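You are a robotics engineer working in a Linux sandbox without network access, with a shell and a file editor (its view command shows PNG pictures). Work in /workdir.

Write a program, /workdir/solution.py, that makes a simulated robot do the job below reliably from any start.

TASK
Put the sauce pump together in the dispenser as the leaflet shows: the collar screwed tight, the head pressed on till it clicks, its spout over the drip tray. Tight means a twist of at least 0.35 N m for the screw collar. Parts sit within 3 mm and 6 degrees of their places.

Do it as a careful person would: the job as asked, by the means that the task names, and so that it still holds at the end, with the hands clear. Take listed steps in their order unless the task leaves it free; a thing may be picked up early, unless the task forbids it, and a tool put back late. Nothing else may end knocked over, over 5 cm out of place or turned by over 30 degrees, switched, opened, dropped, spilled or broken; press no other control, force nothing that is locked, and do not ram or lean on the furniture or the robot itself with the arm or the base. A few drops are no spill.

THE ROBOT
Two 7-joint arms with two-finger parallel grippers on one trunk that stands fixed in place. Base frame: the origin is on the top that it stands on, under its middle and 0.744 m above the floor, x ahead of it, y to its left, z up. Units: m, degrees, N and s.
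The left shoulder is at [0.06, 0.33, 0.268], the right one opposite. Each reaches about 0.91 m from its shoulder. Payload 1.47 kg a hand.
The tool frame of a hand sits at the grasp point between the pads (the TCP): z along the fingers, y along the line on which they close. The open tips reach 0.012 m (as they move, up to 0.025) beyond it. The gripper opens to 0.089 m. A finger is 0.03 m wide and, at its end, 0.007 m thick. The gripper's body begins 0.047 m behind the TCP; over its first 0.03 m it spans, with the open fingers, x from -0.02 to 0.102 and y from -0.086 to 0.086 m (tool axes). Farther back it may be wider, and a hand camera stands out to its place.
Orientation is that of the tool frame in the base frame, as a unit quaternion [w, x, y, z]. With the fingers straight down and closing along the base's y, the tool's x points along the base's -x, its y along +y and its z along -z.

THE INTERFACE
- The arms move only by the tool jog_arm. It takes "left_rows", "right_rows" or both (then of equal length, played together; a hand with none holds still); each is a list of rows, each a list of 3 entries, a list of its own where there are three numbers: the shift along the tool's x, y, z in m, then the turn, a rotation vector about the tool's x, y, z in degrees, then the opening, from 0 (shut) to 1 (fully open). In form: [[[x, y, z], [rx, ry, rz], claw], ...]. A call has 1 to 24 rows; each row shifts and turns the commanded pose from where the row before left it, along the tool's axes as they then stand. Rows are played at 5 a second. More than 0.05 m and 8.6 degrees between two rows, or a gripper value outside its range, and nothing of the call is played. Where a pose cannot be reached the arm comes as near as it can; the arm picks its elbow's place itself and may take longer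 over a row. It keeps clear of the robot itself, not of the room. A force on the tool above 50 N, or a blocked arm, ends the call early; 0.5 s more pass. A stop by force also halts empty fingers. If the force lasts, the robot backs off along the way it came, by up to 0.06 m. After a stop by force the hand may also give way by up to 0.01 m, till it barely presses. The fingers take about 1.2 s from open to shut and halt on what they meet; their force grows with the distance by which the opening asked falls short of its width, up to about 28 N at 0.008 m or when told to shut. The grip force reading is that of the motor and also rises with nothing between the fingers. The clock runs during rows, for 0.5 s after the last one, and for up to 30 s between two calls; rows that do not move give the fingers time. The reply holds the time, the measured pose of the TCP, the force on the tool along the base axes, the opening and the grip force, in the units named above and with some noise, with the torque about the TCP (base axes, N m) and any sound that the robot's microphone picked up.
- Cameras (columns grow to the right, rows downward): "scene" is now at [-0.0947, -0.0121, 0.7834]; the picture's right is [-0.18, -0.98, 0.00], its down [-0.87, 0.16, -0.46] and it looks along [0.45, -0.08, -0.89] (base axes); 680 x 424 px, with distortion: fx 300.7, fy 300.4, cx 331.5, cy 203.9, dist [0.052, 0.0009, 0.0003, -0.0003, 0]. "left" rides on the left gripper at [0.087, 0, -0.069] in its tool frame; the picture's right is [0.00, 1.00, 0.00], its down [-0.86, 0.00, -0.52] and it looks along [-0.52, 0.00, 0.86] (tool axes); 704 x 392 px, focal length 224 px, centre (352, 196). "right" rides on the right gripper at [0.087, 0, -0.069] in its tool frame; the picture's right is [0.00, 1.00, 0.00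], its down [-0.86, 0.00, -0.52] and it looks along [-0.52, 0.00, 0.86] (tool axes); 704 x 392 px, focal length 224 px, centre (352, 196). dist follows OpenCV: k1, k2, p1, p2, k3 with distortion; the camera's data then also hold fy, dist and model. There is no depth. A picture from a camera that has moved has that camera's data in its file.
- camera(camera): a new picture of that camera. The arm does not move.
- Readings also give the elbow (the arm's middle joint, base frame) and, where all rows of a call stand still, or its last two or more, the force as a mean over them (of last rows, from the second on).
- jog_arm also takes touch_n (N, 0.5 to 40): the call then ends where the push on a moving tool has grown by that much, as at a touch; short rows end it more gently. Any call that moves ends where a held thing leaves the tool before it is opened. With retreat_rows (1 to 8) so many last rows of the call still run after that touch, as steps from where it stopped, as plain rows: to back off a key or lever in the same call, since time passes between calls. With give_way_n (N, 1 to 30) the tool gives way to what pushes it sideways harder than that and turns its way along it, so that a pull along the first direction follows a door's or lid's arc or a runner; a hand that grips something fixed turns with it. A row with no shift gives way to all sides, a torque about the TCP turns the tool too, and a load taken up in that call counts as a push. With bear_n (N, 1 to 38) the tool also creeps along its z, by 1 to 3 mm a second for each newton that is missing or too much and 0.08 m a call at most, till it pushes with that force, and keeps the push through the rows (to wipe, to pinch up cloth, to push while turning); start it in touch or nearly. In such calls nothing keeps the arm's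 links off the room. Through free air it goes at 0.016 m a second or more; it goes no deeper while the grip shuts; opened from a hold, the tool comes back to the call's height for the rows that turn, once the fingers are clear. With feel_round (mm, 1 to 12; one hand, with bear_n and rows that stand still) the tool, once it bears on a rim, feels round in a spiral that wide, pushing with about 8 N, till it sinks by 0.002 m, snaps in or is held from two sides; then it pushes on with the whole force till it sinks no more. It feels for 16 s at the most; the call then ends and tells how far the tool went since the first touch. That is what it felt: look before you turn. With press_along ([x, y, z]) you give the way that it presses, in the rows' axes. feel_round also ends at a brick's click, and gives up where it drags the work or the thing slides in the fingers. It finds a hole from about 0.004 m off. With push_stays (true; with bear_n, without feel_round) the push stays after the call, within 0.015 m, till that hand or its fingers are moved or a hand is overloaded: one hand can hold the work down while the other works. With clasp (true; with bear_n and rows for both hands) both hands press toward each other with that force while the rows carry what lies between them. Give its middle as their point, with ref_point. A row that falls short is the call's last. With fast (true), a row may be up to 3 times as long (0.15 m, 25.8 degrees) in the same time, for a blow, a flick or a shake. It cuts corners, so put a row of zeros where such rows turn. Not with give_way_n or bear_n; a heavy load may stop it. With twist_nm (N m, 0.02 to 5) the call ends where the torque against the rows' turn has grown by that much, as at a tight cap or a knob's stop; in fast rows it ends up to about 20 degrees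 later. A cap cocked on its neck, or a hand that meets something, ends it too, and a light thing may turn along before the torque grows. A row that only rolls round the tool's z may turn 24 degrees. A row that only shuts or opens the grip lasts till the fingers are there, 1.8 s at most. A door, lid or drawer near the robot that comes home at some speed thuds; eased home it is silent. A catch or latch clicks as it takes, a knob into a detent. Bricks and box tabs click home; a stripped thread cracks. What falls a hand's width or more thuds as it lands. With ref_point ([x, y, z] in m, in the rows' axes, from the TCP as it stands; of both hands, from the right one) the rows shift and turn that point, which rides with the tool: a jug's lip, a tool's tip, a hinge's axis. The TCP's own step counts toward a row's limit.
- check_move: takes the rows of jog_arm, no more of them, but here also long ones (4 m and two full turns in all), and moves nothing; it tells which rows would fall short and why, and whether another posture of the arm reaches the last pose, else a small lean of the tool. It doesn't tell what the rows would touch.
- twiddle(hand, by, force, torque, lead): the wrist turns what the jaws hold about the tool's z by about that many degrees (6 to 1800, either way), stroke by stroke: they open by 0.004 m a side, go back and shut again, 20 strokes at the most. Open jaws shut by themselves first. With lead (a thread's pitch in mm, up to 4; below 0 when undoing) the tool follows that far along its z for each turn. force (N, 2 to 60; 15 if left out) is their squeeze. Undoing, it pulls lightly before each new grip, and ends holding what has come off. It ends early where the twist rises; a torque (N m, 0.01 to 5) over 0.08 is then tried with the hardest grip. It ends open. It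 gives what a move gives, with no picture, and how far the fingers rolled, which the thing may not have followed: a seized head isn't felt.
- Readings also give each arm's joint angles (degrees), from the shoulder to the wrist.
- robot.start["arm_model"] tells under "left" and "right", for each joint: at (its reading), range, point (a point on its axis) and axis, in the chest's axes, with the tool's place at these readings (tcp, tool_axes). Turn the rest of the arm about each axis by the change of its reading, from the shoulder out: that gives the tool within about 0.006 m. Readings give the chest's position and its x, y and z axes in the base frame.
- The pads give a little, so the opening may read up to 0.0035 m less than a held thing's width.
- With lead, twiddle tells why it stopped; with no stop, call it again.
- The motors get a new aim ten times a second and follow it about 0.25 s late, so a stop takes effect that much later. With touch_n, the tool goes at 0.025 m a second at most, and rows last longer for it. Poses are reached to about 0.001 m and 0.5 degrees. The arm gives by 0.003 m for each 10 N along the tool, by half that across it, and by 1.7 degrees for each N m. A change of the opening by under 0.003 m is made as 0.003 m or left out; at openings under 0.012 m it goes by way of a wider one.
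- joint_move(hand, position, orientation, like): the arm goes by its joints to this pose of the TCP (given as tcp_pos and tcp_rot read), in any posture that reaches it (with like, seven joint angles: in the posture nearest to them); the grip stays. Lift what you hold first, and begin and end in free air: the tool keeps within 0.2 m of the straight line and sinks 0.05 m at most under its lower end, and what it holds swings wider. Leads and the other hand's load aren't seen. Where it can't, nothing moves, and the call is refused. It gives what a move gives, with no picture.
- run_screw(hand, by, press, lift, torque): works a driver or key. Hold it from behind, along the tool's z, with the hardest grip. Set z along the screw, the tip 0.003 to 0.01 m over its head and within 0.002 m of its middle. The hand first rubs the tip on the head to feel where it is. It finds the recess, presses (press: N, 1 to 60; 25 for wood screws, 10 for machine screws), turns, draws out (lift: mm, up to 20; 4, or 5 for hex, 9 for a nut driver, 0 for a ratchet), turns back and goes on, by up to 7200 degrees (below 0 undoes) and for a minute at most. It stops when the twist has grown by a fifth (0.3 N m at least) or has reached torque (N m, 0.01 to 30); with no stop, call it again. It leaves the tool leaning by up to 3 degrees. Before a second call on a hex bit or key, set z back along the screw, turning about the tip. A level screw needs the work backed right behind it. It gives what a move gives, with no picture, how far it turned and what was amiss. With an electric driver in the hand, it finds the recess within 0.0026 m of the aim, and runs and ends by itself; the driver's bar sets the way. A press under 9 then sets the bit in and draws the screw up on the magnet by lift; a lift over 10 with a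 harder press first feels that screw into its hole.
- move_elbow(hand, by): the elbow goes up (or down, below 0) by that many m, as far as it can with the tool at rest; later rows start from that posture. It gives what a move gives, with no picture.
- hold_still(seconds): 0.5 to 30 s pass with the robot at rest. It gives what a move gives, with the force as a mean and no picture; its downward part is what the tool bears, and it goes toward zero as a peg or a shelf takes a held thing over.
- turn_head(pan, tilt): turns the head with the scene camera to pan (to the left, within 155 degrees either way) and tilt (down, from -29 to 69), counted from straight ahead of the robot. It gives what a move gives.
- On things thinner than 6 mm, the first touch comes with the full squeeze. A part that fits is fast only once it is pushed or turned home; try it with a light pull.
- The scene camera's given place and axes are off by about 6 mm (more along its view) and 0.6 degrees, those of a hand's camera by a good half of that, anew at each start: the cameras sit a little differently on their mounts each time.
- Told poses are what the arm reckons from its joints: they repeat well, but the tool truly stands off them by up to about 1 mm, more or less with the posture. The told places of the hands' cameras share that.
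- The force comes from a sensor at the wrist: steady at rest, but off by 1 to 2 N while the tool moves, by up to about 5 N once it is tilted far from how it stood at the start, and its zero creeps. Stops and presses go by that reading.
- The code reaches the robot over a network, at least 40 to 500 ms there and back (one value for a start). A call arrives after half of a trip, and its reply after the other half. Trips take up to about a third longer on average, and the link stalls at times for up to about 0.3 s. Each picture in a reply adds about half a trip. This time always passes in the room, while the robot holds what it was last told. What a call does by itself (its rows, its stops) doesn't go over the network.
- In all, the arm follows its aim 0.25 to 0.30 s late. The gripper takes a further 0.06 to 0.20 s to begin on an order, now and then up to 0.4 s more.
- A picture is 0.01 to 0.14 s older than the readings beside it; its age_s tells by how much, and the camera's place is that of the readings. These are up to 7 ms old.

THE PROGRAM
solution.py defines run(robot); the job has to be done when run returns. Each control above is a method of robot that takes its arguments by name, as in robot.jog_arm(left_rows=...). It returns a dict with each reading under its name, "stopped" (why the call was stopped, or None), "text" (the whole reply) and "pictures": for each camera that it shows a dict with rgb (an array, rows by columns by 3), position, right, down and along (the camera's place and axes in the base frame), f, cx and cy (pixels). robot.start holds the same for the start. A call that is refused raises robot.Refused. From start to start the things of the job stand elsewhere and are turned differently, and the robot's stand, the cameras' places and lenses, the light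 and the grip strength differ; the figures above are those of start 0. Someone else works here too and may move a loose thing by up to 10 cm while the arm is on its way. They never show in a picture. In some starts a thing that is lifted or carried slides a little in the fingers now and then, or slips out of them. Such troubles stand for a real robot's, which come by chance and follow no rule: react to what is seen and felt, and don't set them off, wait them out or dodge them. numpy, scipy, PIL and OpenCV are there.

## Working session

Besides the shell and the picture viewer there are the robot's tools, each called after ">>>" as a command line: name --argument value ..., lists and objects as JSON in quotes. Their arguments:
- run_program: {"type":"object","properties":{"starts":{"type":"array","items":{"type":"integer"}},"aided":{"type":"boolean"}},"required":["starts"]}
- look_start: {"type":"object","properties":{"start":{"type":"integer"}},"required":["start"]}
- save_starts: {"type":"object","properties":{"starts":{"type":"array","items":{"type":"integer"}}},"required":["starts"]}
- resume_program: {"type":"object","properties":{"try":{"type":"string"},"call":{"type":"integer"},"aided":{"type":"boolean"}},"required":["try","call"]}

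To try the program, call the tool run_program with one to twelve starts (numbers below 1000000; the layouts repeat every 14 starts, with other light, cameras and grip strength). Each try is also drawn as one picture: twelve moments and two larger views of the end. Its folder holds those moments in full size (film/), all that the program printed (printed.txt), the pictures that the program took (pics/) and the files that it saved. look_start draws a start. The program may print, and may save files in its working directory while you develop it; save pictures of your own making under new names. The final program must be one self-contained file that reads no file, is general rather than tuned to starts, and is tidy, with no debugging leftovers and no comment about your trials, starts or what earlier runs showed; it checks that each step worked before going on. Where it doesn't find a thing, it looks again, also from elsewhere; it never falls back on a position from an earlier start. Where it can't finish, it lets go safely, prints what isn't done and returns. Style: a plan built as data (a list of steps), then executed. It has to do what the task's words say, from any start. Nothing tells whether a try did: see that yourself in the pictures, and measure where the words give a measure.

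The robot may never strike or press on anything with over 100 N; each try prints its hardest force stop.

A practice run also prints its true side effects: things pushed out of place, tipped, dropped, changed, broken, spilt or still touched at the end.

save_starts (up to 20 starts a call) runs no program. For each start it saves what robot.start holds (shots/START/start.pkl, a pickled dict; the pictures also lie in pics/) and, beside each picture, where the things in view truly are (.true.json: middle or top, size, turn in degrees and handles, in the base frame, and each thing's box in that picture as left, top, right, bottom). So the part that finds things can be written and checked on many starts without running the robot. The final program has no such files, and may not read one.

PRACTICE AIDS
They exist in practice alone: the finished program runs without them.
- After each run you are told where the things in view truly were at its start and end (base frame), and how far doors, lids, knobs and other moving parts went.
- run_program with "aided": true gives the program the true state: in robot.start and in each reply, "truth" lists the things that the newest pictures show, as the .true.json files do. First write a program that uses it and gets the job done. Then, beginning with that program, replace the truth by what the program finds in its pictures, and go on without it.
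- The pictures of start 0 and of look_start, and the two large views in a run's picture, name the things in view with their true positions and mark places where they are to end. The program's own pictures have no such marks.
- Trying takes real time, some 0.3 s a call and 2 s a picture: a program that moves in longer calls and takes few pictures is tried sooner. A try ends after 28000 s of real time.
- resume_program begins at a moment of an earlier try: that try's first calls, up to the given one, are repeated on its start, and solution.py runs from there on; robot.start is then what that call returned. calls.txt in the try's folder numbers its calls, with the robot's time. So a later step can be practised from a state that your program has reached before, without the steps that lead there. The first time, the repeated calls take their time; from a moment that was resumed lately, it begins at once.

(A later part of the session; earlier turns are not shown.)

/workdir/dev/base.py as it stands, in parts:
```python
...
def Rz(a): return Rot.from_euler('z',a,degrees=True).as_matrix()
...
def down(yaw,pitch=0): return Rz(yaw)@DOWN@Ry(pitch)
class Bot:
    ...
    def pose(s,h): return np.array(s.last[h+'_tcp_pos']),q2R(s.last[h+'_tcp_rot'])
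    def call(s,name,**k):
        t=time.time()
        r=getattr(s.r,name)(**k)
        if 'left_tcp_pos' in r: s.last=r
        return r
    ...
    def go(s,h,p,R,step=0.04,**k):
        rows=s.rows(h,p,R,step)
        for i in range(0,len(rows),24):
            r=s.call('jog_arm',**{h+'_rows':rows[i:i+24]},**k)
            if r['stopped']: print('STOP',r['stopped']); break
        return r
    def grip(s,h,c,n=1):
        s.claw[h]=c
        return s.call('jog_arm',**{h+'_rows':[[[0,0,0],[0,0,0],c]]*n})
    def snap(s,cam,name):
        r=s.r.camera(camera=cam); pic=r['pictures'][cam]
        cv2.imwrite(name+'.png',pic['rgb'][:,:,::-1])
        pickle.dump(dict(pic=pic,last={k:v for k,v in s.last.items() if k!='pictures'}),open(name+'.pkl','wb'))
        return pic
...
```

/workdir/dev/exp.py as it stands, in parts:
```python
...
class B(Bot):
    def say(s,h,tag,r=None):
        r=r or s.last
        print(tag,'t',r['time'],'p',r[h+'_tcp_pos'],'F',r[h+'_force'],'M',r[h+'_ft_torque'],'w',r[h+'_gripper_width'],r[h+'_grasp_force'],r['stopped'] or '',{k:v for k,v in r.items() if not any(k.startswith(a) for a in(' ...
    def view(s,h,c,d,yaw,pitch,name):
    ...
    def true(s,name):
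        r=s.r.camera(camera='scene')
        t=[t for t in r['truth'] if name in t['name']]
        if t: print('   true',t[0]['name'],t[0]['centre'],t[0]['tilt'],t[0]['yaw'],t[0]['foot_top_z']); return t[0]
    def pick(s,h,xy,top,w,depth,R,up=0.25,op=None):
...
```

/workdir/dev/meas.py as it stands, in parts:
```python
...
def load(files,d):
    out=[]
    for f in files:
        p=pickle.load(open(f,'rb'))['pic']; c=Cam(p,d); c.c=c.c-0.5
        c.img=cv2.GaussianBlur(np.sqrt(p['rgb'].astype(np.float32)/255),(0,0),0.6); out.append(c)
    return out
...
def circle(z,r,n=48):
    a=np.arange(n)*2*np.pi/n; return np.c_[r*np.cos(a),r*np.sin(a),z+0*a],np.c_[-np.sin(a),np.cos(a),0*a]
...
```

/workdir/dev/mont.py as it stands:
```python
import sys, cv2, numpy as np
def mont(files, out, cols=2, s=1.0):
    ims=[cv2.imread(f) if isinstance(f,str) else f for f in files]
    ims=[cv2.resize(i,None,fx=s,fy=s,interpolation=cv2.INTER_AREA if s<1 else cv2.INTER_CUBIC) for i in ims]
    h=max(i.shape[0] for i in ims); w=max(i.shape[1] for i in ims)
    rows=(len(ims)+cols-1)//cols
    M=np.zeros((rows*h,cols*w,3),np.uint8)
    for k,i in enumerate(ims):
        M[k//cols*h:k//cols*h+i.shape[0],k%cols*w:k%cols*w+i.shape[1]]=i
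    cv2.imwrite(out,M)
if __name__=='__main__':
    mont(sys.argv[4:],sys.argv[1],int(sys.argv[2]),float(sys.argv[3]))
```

View /workdir/v/b.png

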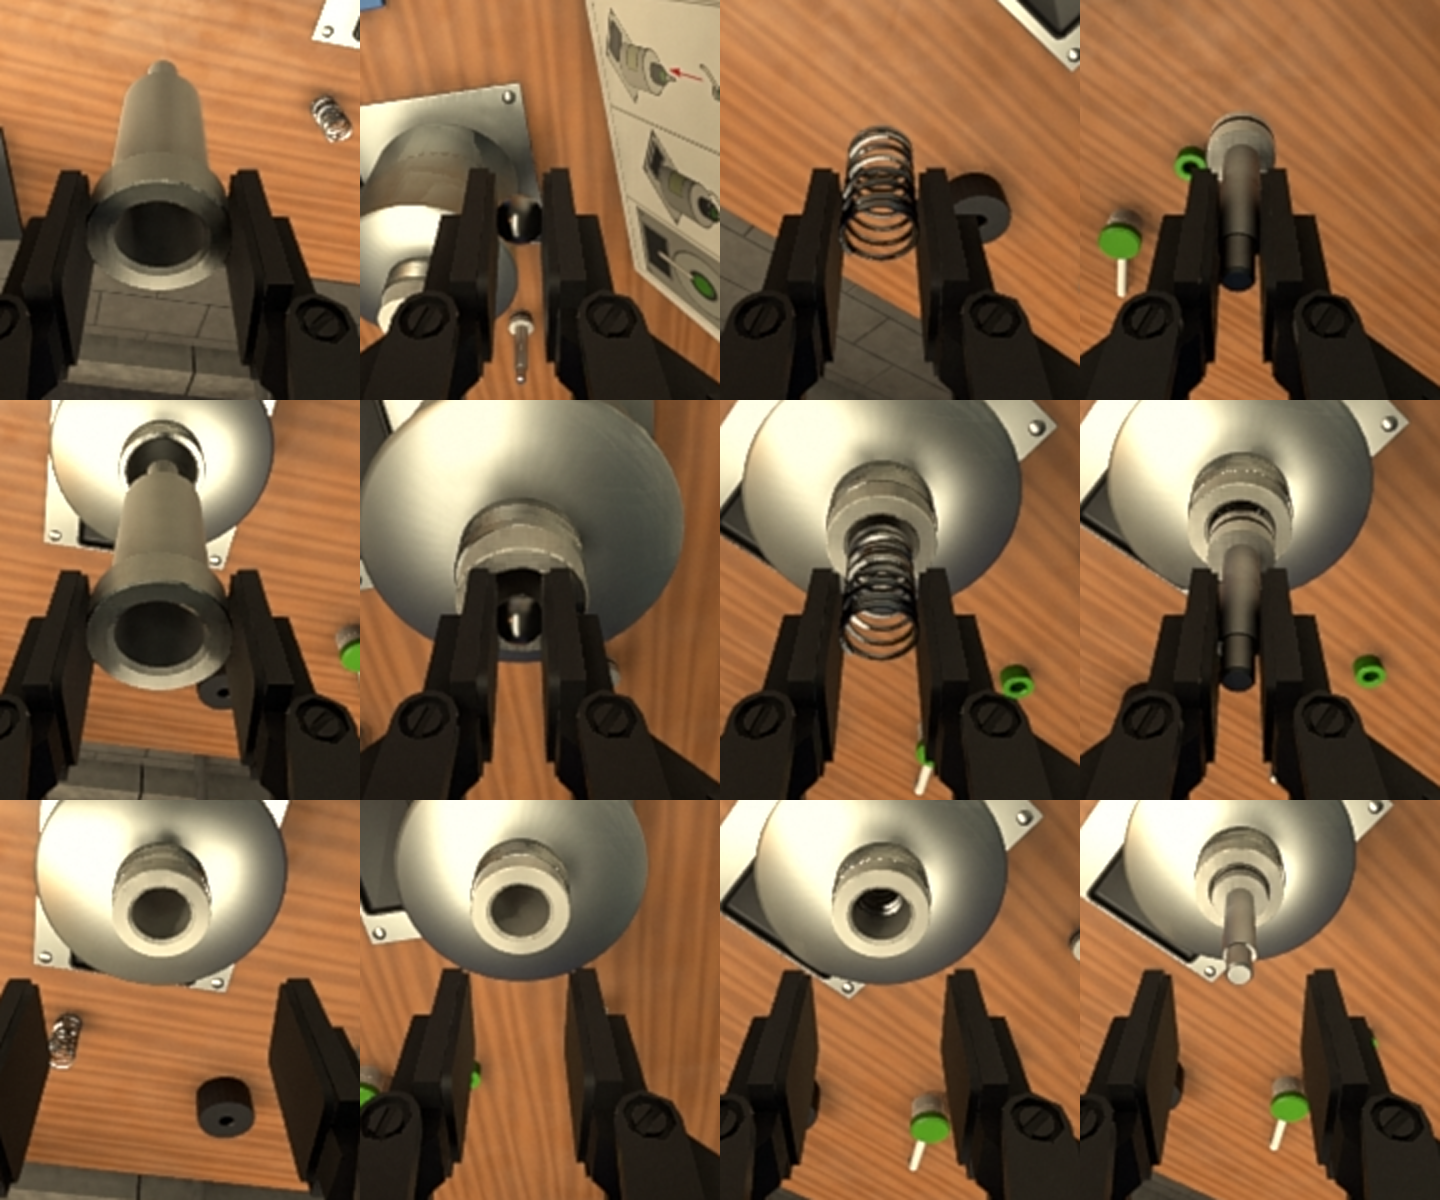

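```bash
cd /workdir; sed -i "s/r\['stopped'\] or ''/(r['stopped'] or '')[:230].replace('the commanded pose now lies on the row\\\\'s line, as far along as the tool got','')/" dev/exp.py; sed -i "s/if r\['stopped'\]: print('STOP',r\['stopped'\]); break/if r['stopped']: break/" dev/base.py; cat > solution.py <<'E'
import sys; sys.path.insert(0,'/workdir/dev')
from exp import *
def run(robot):
    b=B(robot); h='right'; b.claw[h]=0.4
    D=np.array([0.4955,-0.0733]); zn=0.1047; zt=-0.008
    R=down(-60)
    b.go(h,[*D,0.179],R,step=0.01); b.grip(h,0); b.say(h,'g')
    for i in range(14):
        b.call('jog_arm',right_rows=[[[0,0,0.002],[0,0,0],0]]+[[[0,0,0],[0,0,0],0]]*2,touch_n=30); b.say(h,'p%d'%i); b.true('plunger')
        if b.last['right_force'][2]>30: break
    b.true('spring')
    b.grip(h,0.4); b.say(h,'rel'); b.go(h,[*D,0.22],R); b.say(h,'up'); b.snap(h,'i_plunger'); b.true('plunger'); b.true('spring'); b.true('ball');b.true('barrel')
E
```

```text
(no output)
```

>>> resume_program --try "008_start32" --call 146 --aided true

```text
start 32: the program ran to its end; ended at 209 s after 38 calls; force stops 0; side effects: none; picture: runs/009_start32/film.png
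truly, at the start (base frame, m): pump barrel middle [0.281, -0.149, 0.046], turned 128.0 degrees; valve ball middle [0.396, 0.025, -0.001], turned 69.0 degrees; pump spring middle [0.419, -0.243, 0.013], turned -110.0 degrees; pump plunger middle [0.668, -0.075, 0.025], turned -165.0 degrees; portion ring middle [0.692, -0.199, -0.001], turned -39.0 degrees; screw collar middle [0.553, -0.333, 0.006], turned -47.0 degrees; pump head middle [0.684, -0.321, 0.007], turned 21.0 degrees; sauce pump leaflet middle [0.437, 0.159, 0.125], turned -5.0 degrees; drying stand middle [0.248, -0.063, 0.023], turned -11.0 degrees
truly, at the end (base frame, m): pump barrel middle [0.495, -0.073, 0.066], turned 143.0 degrees; valve ball middle [0.495, -0.073, 0.051], turned 72.0 degrees; pump spring middle [0.494, -0.072, 0.08], turned -105.0 degrees; pump plunger middle [0.496, -0.072, 0.134], turned -163.0 degrees; portion ring middle [0.692, -0.199, -0.001], turned -39.0 degrees; screw collar middle [0.553, -0.333, 0.006], turned -47.0 degrees; pump head middle [0.684, -0.321, 0.007], turned 21.0 degrees; sauce pump leaflet middle [0.437, 0.159, 0.125], turned -5.0 degrees; drying stand middle [0.248, -0.063, 0.023], turned -11.0 degrees
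, 0.179]
p2 t 186.2 p [0.4959, -0.0731, 0.1781] F [-1.7, -2.1, 8.8] M [-0.13, 0.03, 0.0] w 0.012 28.3  
   true pump plunger [0.495, -0.073, 0.146] 0 -163.0 [0.113, 0.178]
p3 t 187.8 p [0.4959, -0.0731, 0.1765] F [-1.3, -1.3, 10.2] M [-0.07, 0.07, 0.01] w 0.012 27.8  
   true pump plunger [0.495, -0.073, 0.144] 0 -163.0 [0.111, 0.176]
p4 t 189.5 p [0.496, -0.0728, 0.1746] F [-2.1, -2.1, 10.3] M [-0.15, 0.06, 0.0] w 0.012 27.2  
   true pump plunger [0.495, -0.073, 0.142] 0 -163.0 [0.11, 0.175]
p5 t 191.1 p [0.496, -0.073, 0.1729] F [-1.7, -1.5, 10.3] M [-0.11, 0.06, 0.0] w 0.012 28.1  
   true pump plunger [0.495, -0.073, 0.14] 0 -163.0 [0.108, 0.173]
p6 t 192.7 p [0.4961, -0.0732, 0.1706] F [-2.0, -1.8, 10.2] M [-0.06, 0.07, 0.01] w 0.012 28.3  
   true pump plunger [0.495, -0.073, 0.138] 0 -163.0 [0.106, 0.171]
p7 t 194.4 p [0.4962, -0.0729, 0.1688] F [-2.1, -2.8, 10.3] M [-0.15, 0.13, 0.01] w 0.012 27.8  
   true pump plunger [0.495, -0.073, 0.136] 0 -163.0 [0.104, 0.169]
p8 t 195.9 p [0.4959, -0.0729, 0.1676] F [-0.9, -2.0, 10.3] M [-0.1, 0.06, 0.0] w 0.012 27.9  
   true pump plunger [0.495, -0.073, 0.135] 0 -163.0 [0.102, 0.168]
p9 t 197.6 p [0.4962, -0.0731, 0.1664] F [-2.6, -2.4, 12.9] M [-0.15, 0.08, 0.0] w 0.012 28.0  
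   true pump plunger [0.495, -0.073, 0.134] 0 -163.0 [0.101, 0.166]
p10 t 199.2 p [0.4962, -0.0731, 0.1663] F [-3.9, -3.8, 16.6] M [-0.18, 0.11, 0.01] w 0.012 28.1  
   true pump plunger [0.495, -0.073, 0.134] 0 -163.0 [0.101, 0.166]
p11 t 200.9 p [0.4962, -0.073, 0.1663] F [-3.0, -4.9, 20.0] M [-0.2, 0.09, 0.01] w 0.012 28.2  
   true pump plunger [0.495, -0.072, 0.134] 0 -163.0 [0.101, 0.166]
p12 t 202.5 p [0.4963, -0.0728, 0.1662] F [-3.8, -6.0, 23.5] M [-0.23, 0.1, 0.01] w 0.012 27.8  
   true pump plunger [0.495, -0.072, 0.134] 0 -163.0 [0.101, 0.166]
p13 t 204.1 p [0.4965, -0.0725, 0.1657] F [-4.6, -6.9, 26.4] M [-0.21, 0.15, 0.01] w 0.012 27.7  
   true pump plunger [0.496, -0.072, 0.134] 1 -163.0 [0.101, 0.166]
   true pump spring [0.494, -0.072, 0.08] 1 -105.0 [0.059, 0.101]
rel t 206.4 p [0.4965, -0.0727, 0.1657] F [-0.1, 0.1, -0.2] M [-0.01, -0.01, 0.01] w 0.0355 0.1  
up t 207.6 p [0.495, -0.0739, 0.2058] F [0.1, 0.1, -0.3] M [-0.03, 0.03, 0.0] w 0.0355 0.0  
   true pump plunger [0.496, -0.072, 0.134] 0 -163.0 [0.101, 0.167]
   true pump spring [0.494, -0.072, 0.08] 0 -105.0 [0.059, 0.101]
   true valve ball [0.495, -0.073, 0.051] 42 72.0 [0.039, 0.062]
   true pump barrel [0.495, -0.073, 0.066] 0 143.0 [0.012, 0.119]
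```

```bash
cd /workdir; tail -7 runs/009_start32/calls.txt; cat > solution.py <<'E'
import sys; sys.path.insert(0,'/workdir/dev')
from exp import *
def run(robot):
    b=B(robot); h='right'; b.claw[h]=0.4
    D=np.array([0.4957,-0.0730]); zn=0.1047; zt=-0.008
    R=down(-90)
    o=b.pick(h,[0.553,-0.333],zt+0.028,0.052,0.014,R,0.22); b.snap(h,'h_collar'); b.true('collar')
    b.go(h,[*D,0.22],R); b.go(h,[*D,0.167+0.028+o+0.003],R); b.go(h,[*D,0.167+0.028+o+0.003],R); b.snap(h,'o_collar')
    for z in (0.175,0.16,0.15,0.14,0.12):
        b.go(h,[*D,z+o],R,step=0.005,touch_n=4); b.say(h,'ins%g'%z); b.true('collar')
        if b.last['stopped']: break
    b.snap(h,'s_collar')
    print(b.last['right_joint angles'])
    for i in range(8):
        r=b.call('twiddle',hand=h,by=180,force=20,torque=0.45,lead=3); b.say(h,'tw'); b.true('collar'); print(r['right_joint angles'])
        if r['stopped']: break
    print(r['text'][-700:])
    b.snap(h,'t_collar')
E
```

```text
178 206.4 s jog_arm
179 207.6 s jog_arm
180 207.8 s camera
181 208.1 s camera
182 208.4 s camera
183 208.7 s camera
184 208.9 s camera
```

>>> resume_program --try "009_start32" --call 179 --aided true

```text
start 32: the program ran to its end; ended at 367 s after 37 calls; force stops 0; side effects: none; picture: runs/010_start32/film.png
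truly, at the start (base frame, m): pump barrel middle [0.281, -0.149, 0.046], turned 128.0 degrees; valve ball middle [0.396, 0.025, -0.001], turned 69.0 degrees; pump spring middle [0.419, -0.243, 0.013], turned -110.0 degrees; pump plunger middle [0.668, -0.075, 0.025], turned -165.0 degrees; portion ring middle [0.692, -0.199, -0.001], turned -39.0 degrees; screw collar middle [0.553, -0.333, 0.006], turned -47.0 degrees; pump head middle [0.684, -0.321, 0.007], turned 21.0 degrees; sauce pump leaflet middle [0.437, 0.159, 0.125], turned -5.0 degrees; drying stand middle [0.248, -0.063, 0.023], turned -11.0 degrees
truly, at the end (base frame, m): pump barrel middle [0.495, -0.073, 0.066], turned 143.0 degrees; pump plunger middle [0.495, -0.073, 0.134], turned -163.0 degrees; portion ring middle [0.692, -0.199, -0.001], turned -39.0 degrees; screw collar middle [0.496, -0.074, 0.109], turned 125.0 degrees; pump head middle [0.684, -0.321, 0.007], turned 21.0 degrees; sauce pump leaflet middle [0.437, 0.159, 0.125], turned -5.0 degrees; drying stand middle [0.248, -0.063, 0.023], turned -11.0 degrees
.3, -0.3, 0.4] M [-0.01, -0.01, 0.0] w 0.0503 26.4 stopped in row 4 (right hand): the force on the tool changed by as much as was asked;  
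   true screw collar [0.496, -0.074, 0.117] 0 -47.0 [0.103, 0.131]
[142.2, -52.7, -94.5, 112.0, -55.9, 73.6, -22.5]
tw t 241.3 p [0.4951, -0.0731, 0.138] F [0.3, 0.1, -0.1] M [-0.01, 0.04, 0.0] w 0.0749 0.1  {'fingers rolled': 180.0, 'strokes': 2}
   true screw collar [0.496, -0.074, 0.115] 0 133.0 [0.101, 0.129]
[155.0, -24.0, -119.4, 115.7, -26.1, 54.9, 139.0]
tw t 266.9 p [0.4962, -0.0738, 0.1372] F [0.3, -0.1, 0.0] M [0.03, 0.05, 0.01] w 0.0756 0.0  {'fingers rolled': 180.0, 'strokes': 3}
   true screw collar [0.496, -0.074, 0.114] 0 -47.0 [0.1, 0.128]
[151.6, -27.7, -114.9, 114.9, -30.3, 56.8, 141.9]
tw t 292.6 p [0.4962, -0.074, 0.1361] F [0.1, 0.1, 0.2] M [-0.01, 0.01, 0.01] w 0.0749 0.1  {'fingers rolled': 180.0, 'strokes': 3}
   true screw collar [0.496, -0.074, 0.112] 0 134.0 [0.098, 0.126]
[150.8, -28.7, -114.1, 114.9, -30.9, 57.0, 142.0]
tw t 319.0 p [0.4963, -0.0731, 0.1345] F [0.3, 0.1, -0.2] M [-0.01, 0.04, 0.01] w 0.0749 0.1  {'fingers rolled': 180.0, 'strokes': 3}
   true screw collar [0.496, -0.074, 0.111] 0 -46.0 [0.097, 0.125]
[151.4, -29.0, -114.3, 114.6, -31.7, 57.3, 142.8]
tw t 345.0 p [0.4961, -0.0742, 0.1331] F [0.0, 0.1, -0.1] M [-0.02, 0.0, 0.0] w 0.0749 0.0  {'fingers rolled': 180.0, 'strokes': 3}
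   true screw collar [0.496, -0.074, 0.109] 0 133.0 [0.095, 0.123]
[150.5, -28.7, -113.9, 115.6, -31.8, 56.0, 143.2]
tw t 366.4 p [0.4965, -0.0738, 0.1331] F [0.2, 0.1, -0.2] M [-0.01, 0.02, 0.02] w 0.0749 0.1 the twist at the wrist rose to the torque asked for {'fingers rolled': 1.0, 'strokes': 2}
   true screw collar [0.496, -0.074, 0.109] 0 125.0 [0.095, 0.123]
[142.3, -46.5, -98.7, 113.9, -51.1, 67.0, 43.9]
: 0.0887
left_grasp_force: 0.1
left_joint angles: [32.7, -35.7, 12.0, 127.7, 7.2, 87.5, -167.6]
left_elbow: [-0.0551, 0.3911, 0.5358]
right_tcp_pos: [0.4965, -0.0738, 0.1331]
right_tcp_rot: [-0.004, 0.983, 0.181, 0.006]
right_force: [0.2, 0.1, -0.2]
right_mean force: [0.2, 0.13, -0.21]
right_ft_torque: [-0.01, 0.02, 0.02]
right_gripper_width: 0.0749
right_grasp_force: 0.1
right_joint angles: [142.3, -46.5, -98.7, 113.9, -51.1, 67.0, 43.9]
right_elbow: [0.264, -0.4219, 0.464]
chest position: [0.0, 0.0, 0.2679]
chest axes: [[1.0, 0.0, 0.0], [0.0, 1.0, 0.0], [0.0, 0.0, 1.0]]
head pan, tilt: [-10.3, 57.6]
fingers rolled: 1.0
strokes: 2
stopped: the twist at the wrist rose to the torque asked for
```

```bash
cd /workdir; cut -c1-150 runs/010_start32/printed.txt | head -14; tail -4 runs/010_start32/calls.txt; cat > solution.py <<'E'
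import sys; sys.path.insert(0,'/workdir/dev')
from exp import *
def run(robot):
    b=B(robot); h='right'; b.claw[h]=0.84
    D=np.array([0.4957,-0.0732]); zn=0.1047; zt=-0.008
    b.go(h,[*D,0.22],b.pose(h)[1]); b.snap(h,'i_collar')
    R=down(-60); b.go(h,[*D,0.22],R)
    o=b.pick(h,[0.692,-0.199],zt+0.014,0.025,0.011,R,0.22); b.snap(h,'h_ring'); b.true('ring')
    b.go(h,[*D,0.22],R); b.go(h,[*D,0.167+0.014+o+0.003],R); b.go(h,[*D,0.167+0.014+o+0.003],R); b.snap(h,'o_ring')
    for z in (0.16,0.13):
        b.go(h,[*D,z+o],R,step=0.005,touch_n=4); b.say(h,'ins%g'%z); b.true('ring')
        if b.last['stopped']: break
    b.grip(h,0.5); b.go(h,[*D,0.22],R); b.snap(h,'i_ring'); b.true('ring')
    R=down(-69)
    o=b.pick(h,[0.6716,-0.2888],zt+0.029,0.036,0.012,R,0.22); b.snap(h,'h_head'); b.true('head')
    R=down(-100.4)
    b.go(h,[*D,0.22],R); b.go(h,[*D,0.167+0.029+o+0.003],R); b.go(h,[*D,0.167+0.029+o+0.003],R); b.snap(h,'o_head')
    b.go(h,[*D,0.17+o],R,step=0.005,touch_n=3); b.say(h,'touch'); b.true('head')
    for i in range(12):
        r=b.call('jog_arm',right_rows=[[[0,0,0.0015],[0,0,0],0]]+[[[0,0,0],[0,0,0],0]]*2,touch_n=30); b.say(h,'p%d'%i)
        if i%3==2: b.true('head')
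        if b.last['right_force'][2]>36: break
    b.snap(h,'s_head')
E
```

```text
at t 213.9 p [0.5528, -0.3334, 0.0284] F [0.0, 0.0, -0.4] M [0.02, 0.0, 0.01] w 0.0768 0.0  
grip t 216.2 p [0.5527, -0.3333, 0.0286] F [-0.1, 0.1, -0.1] M [0.01, -0.02, 0.01] w 0.0507 27.3  
up t 219.2 p [0.5533, -0.332, 0.2199] F [0.0, 0.1, -0.3] M [0.0, 0.0, 0.01] w 0.0507 27.2  
   true screw collar [0.552, -0.332, 0.198] 0 -47.0 [0.184, 0.212]
ins0.175 t 225.8 p [0.4959, -0.0738, 0.183] F [0.0, 0.1, -0.2] M [0.0, 0.0, 0.01] w 0.0507 27.4  
   true screw collar [0.495, -0.074, 0.161] 0 -47.0 [0.146, 0.175]
ins0.16 t 227.6 p [0.4952, -0.0729, 0.1679] F [0.0, -0.2, -0.2] M [0.03, 0.0, 0.01] w 0.0507 27.3  
   true screw collar [0.495, -0.073, 0.146] 0 -47.0 [0.131, 0.16]
ins0.15 t 229.0 p [0.4958, -0.0732, 0.1585] F [0.5, 0.1, -0.1] M [0.01, 0.07, 0.0] w 0.0507 27.7  
   true screw collar [0.495, -0.074, 0.136] 0 -47.0 [0.122, 0.15]
ins0.14 t 230.7 p [0.4961, -0.0723, 0.1475] F [0.0, 0.1, -0.2] M [-0.01, 0.01, 0.01] w 0.0507 27.0  
   true screw collar [0.495, -0.073, 0.126] 0 -48.0 [0.111, 0.14]
ins0.12 t 232.4 p [0.4963, -0.0729, 0.1392] F [0.3, -0.3, 0.4] M [-0.01, -0.01, 0.0] w 0.0503 26.4 stopped in row 4 (right hand): the force on the too
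   true screw collar [0.496, -0.074, 0.117] 0 -47.0 [0.103, 0.131]
213 345.2 s camera
214 366.4 s twiddle
215 366.6 s camera
216 366.9 s camera
```

>>> resume_program --try "010_start32" --call 214 --aided true

```text
start 32: the program ran to its end; ended at 433 s after 56 calls; force stops 0; side effects: st head is still touched; picture: runs/011_start32/film.png
truly, at the start (base frame, m): pump barrel middle [0.281, -0.149, 0.046], turned 128.0 degrees; valve ball middle [0.396, 0.025, -0.001], turned 69.0 degrees; pump spring middle [0.419, -0.243, 0.013], turned -110.0 degrees; pump plunger middle [0.668, -0.075, 0.025], turned -165.0 degrees; portion ring middle [0.692, -0.199, -0.001], turned -39.0 degrees; screw collar middle [0.553, -0.333, 0.006], turned -47.0 degrees; pump head middle [0.684, -0.321, 0.007], turned 21.0 degrees; sauce pump leaflet middle [0.437, 0.159, 0.125], turned -5.0 degrees; drying stand middle [0.248, -0.063, 0.023], turned -11.0 degrees
truly, at the end (base frame, m): pump barrel middle [0.495, -0.074, 0.066], turned 143.0 degrees; pump plunger middle [0.496, -0.073, 0.134], turned -163.0 degrees; portion ring middle [0.495, -0.073, 0.13], turned -40.0 degrees; screw collar middle [0.496, -0.074, 0.109], turned 125.0 degrees; pump head middle [0.491, -0.106, 0.174], turned -9.0 degrees; sauce pump leaflet middle [0.437, 0.159, 0.125], turned -5.0 degrees; drying stand middle [0.248, -0.063, 0.023], turned -11.0 degrees
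.193, 0.207]
ins0.16 t 391.2 p [0.4954, -0.0735, 0.1723] F [0.0, 0.1, 0.2] M [0.0, 0.01, 0.02] w 0.0243 27.6  
   true portion ring [0.494, -0.073, 0.152] 0 -40.0 [0.145, 0.159]
ins0.13 t 393.6 p [0.4955, -0.0731, 0.1508] F [0.0, -0.7, 0.7] M [-0.02, 0.01, 0.02] w 0.0243 27.8 stopped in row 6 (right hand): the force on the tool changed by as much as was asked;  
   true portion ring [0.495, -0.073, 0.13] 0 -40.0 [0.123, 0.137]
   true portion ring [0.495, -0.073, 0.13] 0 -40.0 [0.123, 0.137]
at t 403.8 p [0.6717, -0.2894, 0.0327] F [0.1, 0.1, 0.0] M [0.01, 0.03, 0.01] w 0.0608 0.3  
grip t 405.3 p [0.6717, -0.2893, 0.033] F [0.0, 0.1, 0.3] M [-0.01, 0.04, 0.02] w 0.0359 27.9  
up t 408.4 p [0.6707, -0.2887, 0.22] F [0.2, 0.0, -0.5] M [0.0, 0.04, 0.02] w 0.0359 28.1  
   true pump head [0.683, -0.321, 0.194] 0 22.0 [0.179, 0.208]
touch t 414.7 p [0.496, -0.0731, 0.2051] F [-0.2, 0.1, 1.5] M [-0.01, 0.05, 0.01] w 0.0359 27.9 stopped in row 3 (right hand): the force on the tool changed by as much as was asked;  
   true pump head [0.49, -0.108, 0.179] 0 -9.0 [0.164, 0.194]
p0 t 416.5 p [0.4961, -0.0729, 0.2048] F [-0.1, -0.1, 3.5] M [-0.02, 0.06, 0.01] w 0.0359 27.8  
p1 t 417.9 p [0.496, -0.0728, 0.2042] F [-0.6, -0.6, 5.4] M [-0.06, 0.06, 0.01] w 0.0359 27.5  
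p2 t 419.2 p [0.496, -0.0729, 0.2039] F [-0.3, 0.3, 6.9] M [-0.02, 0.06, 0.01] w 0.0359 27.6  
   true pump head [0.49, -0.107, 0.178] 0 -9.0 [0.163, 0.192]
p3 t 420.9 p [0.4963, -0.0729, 0.2035] F [-0.3, -0.1, 8.5] M [-0.03, 0.06, 0.02] w 0.0359 28.0  
p4 t 422.2 p [0.4964, -0.0729, 0.203] F [-0.6, -0.4, 10.1] M [-0.06, 0.06, 0.01] w 0.0359 28.0  
p5 t 423.6 p [0.4963, -0.0729, 0.2018] F [-1.2, -0.6, 10.8] M [-0.05, 0.09, 0.01] w 0.0359 27.7  
   true pump head [0.49, -0.107, 0.176] 0 -9.0 [0.161, 0.19]
p6 t 425.2 p [0.4963, -0.0729, 0.2017] F [-1.2, -1.2, 12.8] M [-0.07, 0.09, 0.01] w 0.0359 27.5  
p7 t 426.5 p [0.4966, -0.0726, 0.2013] F [-1.9, -2.0, 16.0] M [-0.1, 0.1, 0.01] w 0.0359 28.2  
p8 t 427.8 p [0.4962, -0.0723, 0.2012] F [-0.9, -2.5, 17.7] M [-0.11, 0.05, 0.01] w 0.0359 28.7  
   true pump head [0.49, -0.107, 0.175] 1 -9.0 [0.16, 0.19]
p9 t 429.5 p [0.4966, -0.0718, 0.201] F [-1.9, -2.5, 19.7] M [-0.12, 0.12, 0.01] w 0.0359 28.0  
p10 t 430.8 p [0.4965, -0.0719, 0.2009] F [-1.0, -2.3, 21.2] M [-0.09, 0.08, 0.02] w 0.0359 28.0  
p11 t 432.2 p [0.4969, -0.0718, 0.2002] F [-1.6, -3.0, 24.3] M [-0.15, 0.11, 0.02] w 0.0359 28.2  
   true pump head [0.491, -0.106, 0.174] 1 -9.0 [0.159, 0.189]
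```

```bash
cd /workdir; tail -4 runs/011_start32/calls.txt; cat > solution.py <<'E'
import sys; sys.path.insert(0,'/workdir/dev')
from exp import *
def run(robot):
    b=B(robot); h='right'
    for i in range(12):
        r=b.call('jog_arm',right_rows=[[[0,0,0.0015],[0,0,0],0]]+[[[0,0,0],[0,0,0],0]]*2,touch_n=30); b.say(h,'p%d'%i)
        b.true('head')
        if b.last['right_force'][2]>40: break
    b.snap(h,'s_head'); b.true('plunger')
    for i in range(12):
        r=b.call('jog_arm',right_rows=[[[0,0,-0.004],[0,0,0],0]]+[[[0,0,0],[0,0,0],0]]*2); b.say(h,'u%d'%i)
        if b.last['right_force'][2]<-4: break
    b.true('head'); b.true('plunger')
    b.grip(h,0.7); p,R=b.pose(h); b.go(h,p+[0,0,0.07],R); b.snap(h,'i_head'); b.true('head'); b.true('plunger')
E
```

```text
267 430.8 s jog_arm
268 432.2 s jog_arm
269 432.4 s camera
270 432.7 s camera
```

>>> resume_program --try "011_start32" --call 268 --aided true

```text
start 32: the program ran to its end; ended at 466 s after 40 calls; force stops 0; side effects: none; picture: runs/012_start32/film.png
truly, at the start (base frame, m): pump barrel middle [0.281, -0.149, 0.046], turned 128.0 degrees; valve ball middle [0.396, 0.025, -0.001], turned 69.0 degrees; pump spring middle [0.419, -0.243, 0.013], turned -110.0 degrees; pump plunger middle [0.668, -0.075, 0.025], turned -165.0 degrees; portion ring middle [0.692, -0.199, -0.001], turned -39.0 degrees; screw collar middle [0.553, -0.333, 0.006], turned -47.0 degrees; pump head middle [0.684, -0.321, 0.007], turned 21.0 degrees; sauce pump leaflet middle [0.437, 0.159, 0.125], turned -5.0 degrees; drying stand middle [0.248, -0.063, 0.023], turned -11.0 degrees
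truly, at the end (base frame, m): pump plunger middle [0.496, -0.073, 0.134], turned -163.0 degrees; portion ring middle [0.495, -0.074, 0.13], turned -40.0 degrees; screw collar middle [0.496, -0.074, 0.109], turned 125.0 degrees; pump head middle [0.49, -0.107, 0.169], turned -9.0 degrees; sauce pump leaflet middle [0.437, 0.159, 0.125], turned -5.0 degrees; drying stand middle [0.248, -0.063, 0.023], turned -11.0 degrees
}
   true pump head [0.491, -0.106, 0.171] 2 -9.0 [0.154, 0.187]
p3 t 438.4 p [0.497, -0.0711, 0.1953] F [-1.9, -2.2, 24.2] M [-0.02, 0.18, 0.02] w 0.0359 28.2  
   true pump head [0.491, -0.106, 0.171] 2 -9.0 [0.154, 0.187]
p4 t 440.0 p [0.4969, -0.0709, 0.1952] F [-2.3, -3.2, 27.7] M [-0.06, 0.22, 0.03] w 0.0359 28.2  
   true pump head [0.491, -0.106, 0.171] 2 -9.0 [0.154, 0.187]
p5 t 441.6 p [0.497, -0.0707, 0.1951] F [-2.5, -3.6, 29.2] M [-0.07, 0.2, 0.02] w 0.0359 28.4  
   true pump head [0.491, -0.105, 0.171] 2 -9.0 [0.154, 0.187]
p6 t 443.2 p [0.4974, -0.07, 0.195] F [-2.5, -4.0, 31.1] M [-0.06, 0.2, 0.02] w 0.0359 27.5  
   true pump head [0.491, -0.105, 0.171] 3 -9.0 [0.154, 0.188]
p7 t 444.9 p [0.4979, -0.07, 0.1947] F [-2.4, -3.6, 33.9] M [-0.03, 0.15, 0.02] w 0.0359 27.8  
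   true pump head [0.492, -0.105, 0.171] 3 -9.0 [0.154, 0.188]
p8 t 446.5 p [0.4976, -0.0699, 0.1939] F [-2.0, -3.4, 34.4] M [-0.03, 0.09, 0.02] w 0.0359 28.1  
   true pump head [0.492, -0.105, 0.171] 3 -9.0 [0.154, 0.189]
p9 t 448.1 p [0.4983, -0.0697, 0.1922] F [-2.4, -3.2, 34.5] M [-0.03, 0.12, 0.02] w 0.0359 28.1  
   true pump head [0.492, -0.105, 0.171] 3 -9.0 [0.153, 0.189]
p10 t 449.7 p [0.4982, -0.0693, 0.1904] F [-1.8, -3.0, 34.7] M [-0.06, 0.1, 0.02] w 0.0359 27.4  
   true pump head [0.492, -0.105, 0.171] 4 -9.0 [0.153, 0.189]
p11 t 451.4 p [0.498, -0.0697, 0.1898] F [-1.5, -2.8, 34.6] M [-0.05, 0.09, 0.01] w 0.0355 27.7  
   true pump head [0.492, -0.105, 0.171] 3 -9.0 [0.154, 0.188]
   true pump plunger [0.496, -0.072, 0.134] 3 -162.0 [0.101, 0.167]
u0 t 453.6 p [0.4982, -0.0697, 0.1898] F [-1.5, -1.7, 29.0] M [0.0, 0.14, 0.02] w 0.0355 27.8  
u1 t 454.9 p [0.4978, -0.0701, 0.1898] F [0.6, -0.1, 21.6] M [0.08, -0.06, 0.02] w 0.0355 27.5  
u2 t 456.3 p [0.4976, -0.0717, 0.1897] F [0.9, 0.5, 14.9] M [0.11, -0.01, 0.01] w 0.0355 28.0  
u3 t 457.6 p [0.4975, -0.072, 0.1898] F [1.2, 0.8, 8.4] M [0.13, -0.04, 0.01] w 0.0355 28.0  
u4 t 459.0 p [0.4968, -0.0733, 0.1896] F [2.1, 1.5, 2.0] M [0.14, -0.14, 0.02] w 0.0355 28.2  
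u5 t 460.3 p [0.496, -0.0729, 0.1922] F [2.0, 0.5, -1.2] M [0.08, -0.1, 0.01] w 0.0355 28.4  
u6 t 461.6 p [0.4959, -0.0732, 0.1939] F [2.8, 2.1, -6.0] M [0.08, -0.07, 0.02] w 0.0355 27.6  
   true pump head [0.49, -0.109, 0.174] 1 -9.0 [0.159, 0.189]
   true pump plunger [0.495, -0.074, 0.138] 0 -162.0 [0.105, 0.17]
   true pump head [0.49, -0.107, 0.169] 1 -9.0 [0.154, 0.184]
   true pump plunger [0.496, -0.073, 0.134] 0 -163.0 [0.101, 0.166]
```

```bash
cd /workdir; cut -c1-260 runs/012_start32/printed.txt | head -6; python3 - <<'E'
import cv2,sys,glob,pickle,numpy as np
sys.path.insert(0,'/workdir/dev')
from mont import mont
L=['010_start32/h_collar','010_start32/s_collar','011_start32/i_collar','011_start32/h_ring','011_start32/i_ring','011_start32/h_head','011_start32/o_head','012_start32/i_head']
mont([cv2.imread('runs/'+f+'.png')[140:340,270:450] for f in L],'v/b.png',4,2)
E
```

```text
p0 t 433.5 p [0.497, -0.0716, 0.1999] F [-1.9, -3.5, 26.3] M [-0.15, 0.11, 0.01] w 0.0359 28.0  
   true pump head [0.491, -0.106, 0.174] 1 -9.0 [0.159, 0.189]
p1 t 435.1 p [0.4973, -0.0706, 0.1994] F [-1.8, -3.0, 27.3] M [-0.14, 0.13, 0.02] w 0.0359 27.8  
   true pump head [0.491, -0.105, 0.175] 2 -9.0 [0.158, 0.191]
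p2 t 436.8 p [0.4968, -0.0712, 0.1953] F [-1.1, -1.5, 22.4] M [-0.02, 0.16, 0.02] w 0.0359 27.8  {'heard': 'snap'}
   true pump head [0.491, -0.106, 0.171] 2 -9.0 [0.154, 0.187]
```

View /workdir/v/b.png

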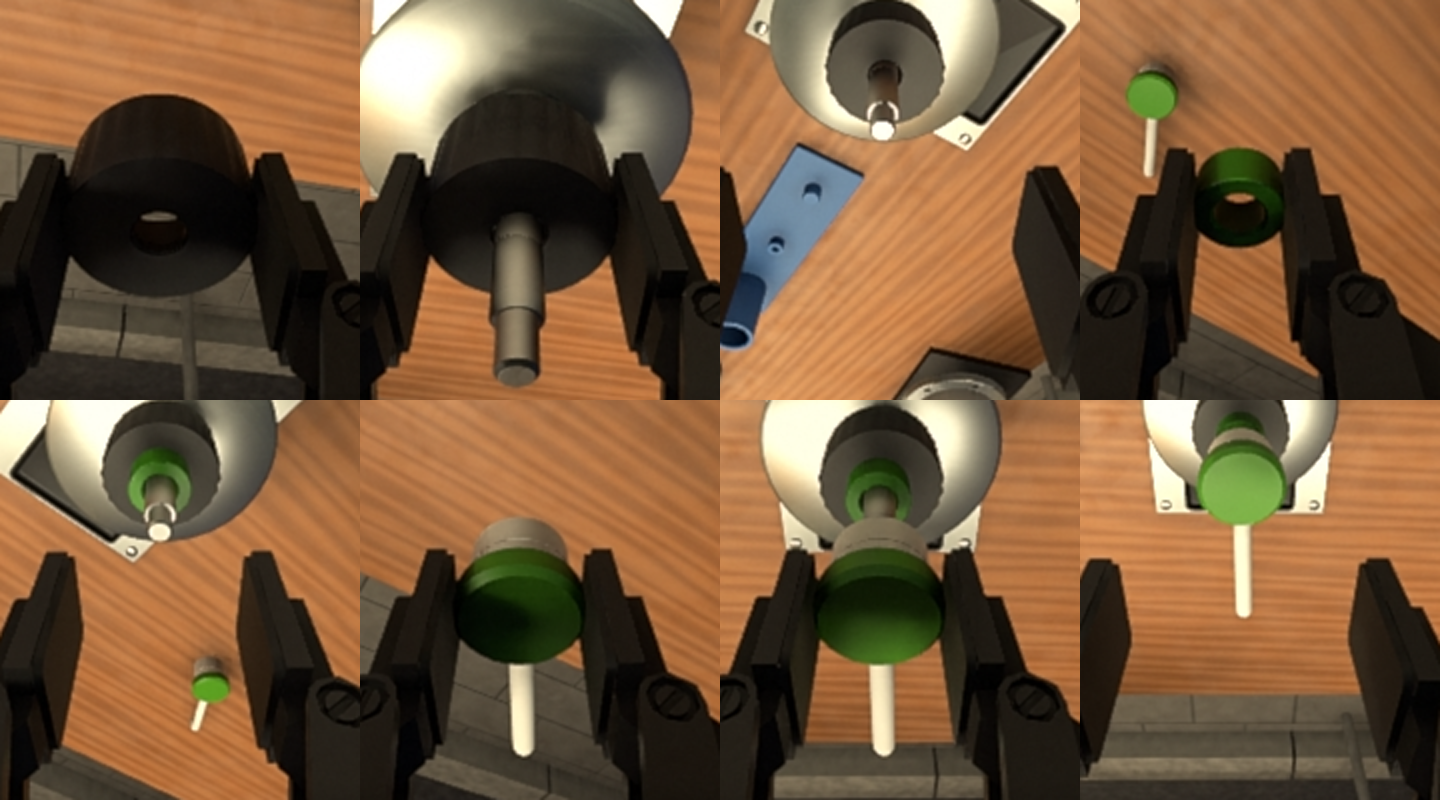

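```bash
cd /workdir
cat > dev/ortho.py <<'E'
import pickle,json,sys,cv2,numpy as np
sys.path.insert(0,'/workdir/dev')
from base import *
from mont import mont
def projs(p,X):
    R=np.array([p['right'],p['down'],p['along']]); Y=(X-p['position'])@R.T; x=Y[...,0]/Y[...,2]; y=Y[...,1]/Y[...,2]
    k=p.get('dist',np.zeros(5)); r=x*x+y*y; s=1+k[0]*r+k[1]*r*r
    return np.stack([p['f']*(x*s+2*k[2]*x*y+k[3]*(r+2*x*x))+p['cx']-.5,p.get('fy',p['f'])*(y*s+k[2]*(r+2*y*y)+2*k[3]*x*y)+p['cy']-.5],-1)
ims=[]
for s in range(14):
    d=pickle.load(open(f'shots/{s}/start.pkl','rb')); T={t['name']:t for t in json.load(open(f'shots/{s}/pics/000_scene.true.json'))['things']}
    L=T['sauce pump leaflet']; R=Rz(L['yaw']); c=np.array(L['centre']); c[2]=L['foot_top_z'][0]
    u,v=np.meshgrid(np.arange(-0.95,0.95,0.004),np.arange(0.35,-0.75,-0.004))
    X=np.stack([u,v,0*u],-1)@R.T+c; q=projs(d['pictures']['scene'],X).astype(np.float32)
    im=cv2.remap(d['pictures']['scene']['rgb'][:,:,::-1],q[...,0],q[...,1],cv2.INTER_LINEAR); im=(255*(im/255.)**0.75).astype(np.uint8)
    for a in np.arange(-0.8,0.9,0.2):
        for b in np.arange(-0.6,0.3,0.2): cv2.circle(im,(int((a+.95)/.004),int((0.35-b)/.004)),1,(255,255,0),-1)
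    cv2.putText(im,str(s),(5,20),0,0.7,(0,255,255),2)
    ims.append(im)
    print(s,[ (n.split()[-1][:3],*np.round((R.T@(np.array(t['centre'])-c))[:2],2).tolist()) for n,t in T.items() if 'leaf' not in n])
mont(ims,'v/a.png',3,1)
E
python3 dev/ortho.py | tr -d "' "
```

```text
0[(bar,-0.39,-0.34),(bal,0.02,-0.39),(spr,0.13,-0.32),(plu,0.27,-0.44),(rin,0.31,-0.4),(col,0.36,-0.21),(hea,0.26,-0.29),(sta,-0.24,-0.36)]
1[(bar,-0.23,-0.22),(bal,-0.5,-0.35),(spr,-0.21,-0.44),(plu,0.11,-0.32),(rin,0.27,-0.33),(col,0.05,-0.41),(hea,0.14,-0.19),(sta,-0.33,-0.33)]
2[(bar,-0.05,-0.51),(bal,0.05,-0.27),(spr,0.18,-0.2),(plu,0.06,-0.49),(rin,0.28,-0.36),(col,0.29,-0.27),(hea,0.43,-0.3)]
3[(bar,-0.03,-0.41),(spr,0.18,-0.19),(plu,0.06,-0.18),(rin,0.27,-0.5),(col,0.14,-0.5),(hea,0.3,-0.18),(sta,-0.16,-0.36)]
4[(bar,-0.13,-0.32),(bal,-0.03,-0.14),(spr,0.02,-0.4),(plu,0.25,-0.21),(rin,0.29,-0.33),(col,0.16,-0.48),(hea,0.29,-0.46),(sta,-0.17,-0.24)]
5[(bar,-0.29,-0.11),(bal,-0.35,-0.37),(spr,-0.18,-0.18),(plu,0.12,-0.44),(rin,0.1,-0.23),(col,0.0,-0.46),(hea,0.24,-0.28)]
6[(bar,-0.21,-0.15),(bal,-0.4,-0.21),(spr,0.01,-0.45),(plu,0.16,-0.44),(rin,-0.16,-0.39),(col,0.41,-0.34),(hea,0.19,-0.54)]
7[(bar,-0.34,-0.36),(bal,-0.02,-0.41),(spr,0.11,-0.39),(plu,0.07,-0.41),(rin,0.13,-0.47),(col,0.29,-0.37),(hea,0.33,-0.2),(sta,-0.16,-0.28)]
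8[(bar,-0.38,-0.48),(bal,-0.13,-0.42),(spr,-0.05,-0.48),(plu,0.25,-0.38),(rin,0.07,-0.46),(col,0.19,-0.42),(hea,0.16,-0.27),(sta,-0.28,-0.46)]
9[(bar,-0.0,-0.3),(bal,-0.16,-0.39),(spr,-0.12,-0.22),(plu,0.55,-0.28),(rin,0.21,-0.43),(col,0.02,-0.44),(hea,0.32,-0.21),(sta,-0.1,-0.29)]
10[(bar,-0.09,-0.45),(bal,-0.18,-0.28),(spr,-0.26,-0.12),(plu,-0.21,-0.37),(rin,0.09,-0.42),(col,0.11,-0.28),(hea,0.27,-0.36)]
11[(bar,-0.26,-0.17),(bal,-0.06,-0.4),(spr,-0.37,-0.12),(plu,-0.34,-0.33),(rin,0.09,-0.39),(col,0.03,-0.23),(hea,0.24,-0.41)]
12[(bar,-0.26,-0.31),(bal,-0.25,-0.17),(spr,-0.06,-0.4),(plu,0.3,-0.34),(rin,0.2,-0.15),(col,0.29,-0.12),(hea,0.41,-0.19),(sta,-0.25,-0.23)]
13[(bar,-0.26,-0.22),(bal,-0.2,-0.25),(spr,-0.14,-0.48),(plu,0.14,-0.19),(rin,-0.02,-0.47),(col,0.13,-0.37),(hea,0.24,-0.26)]
```

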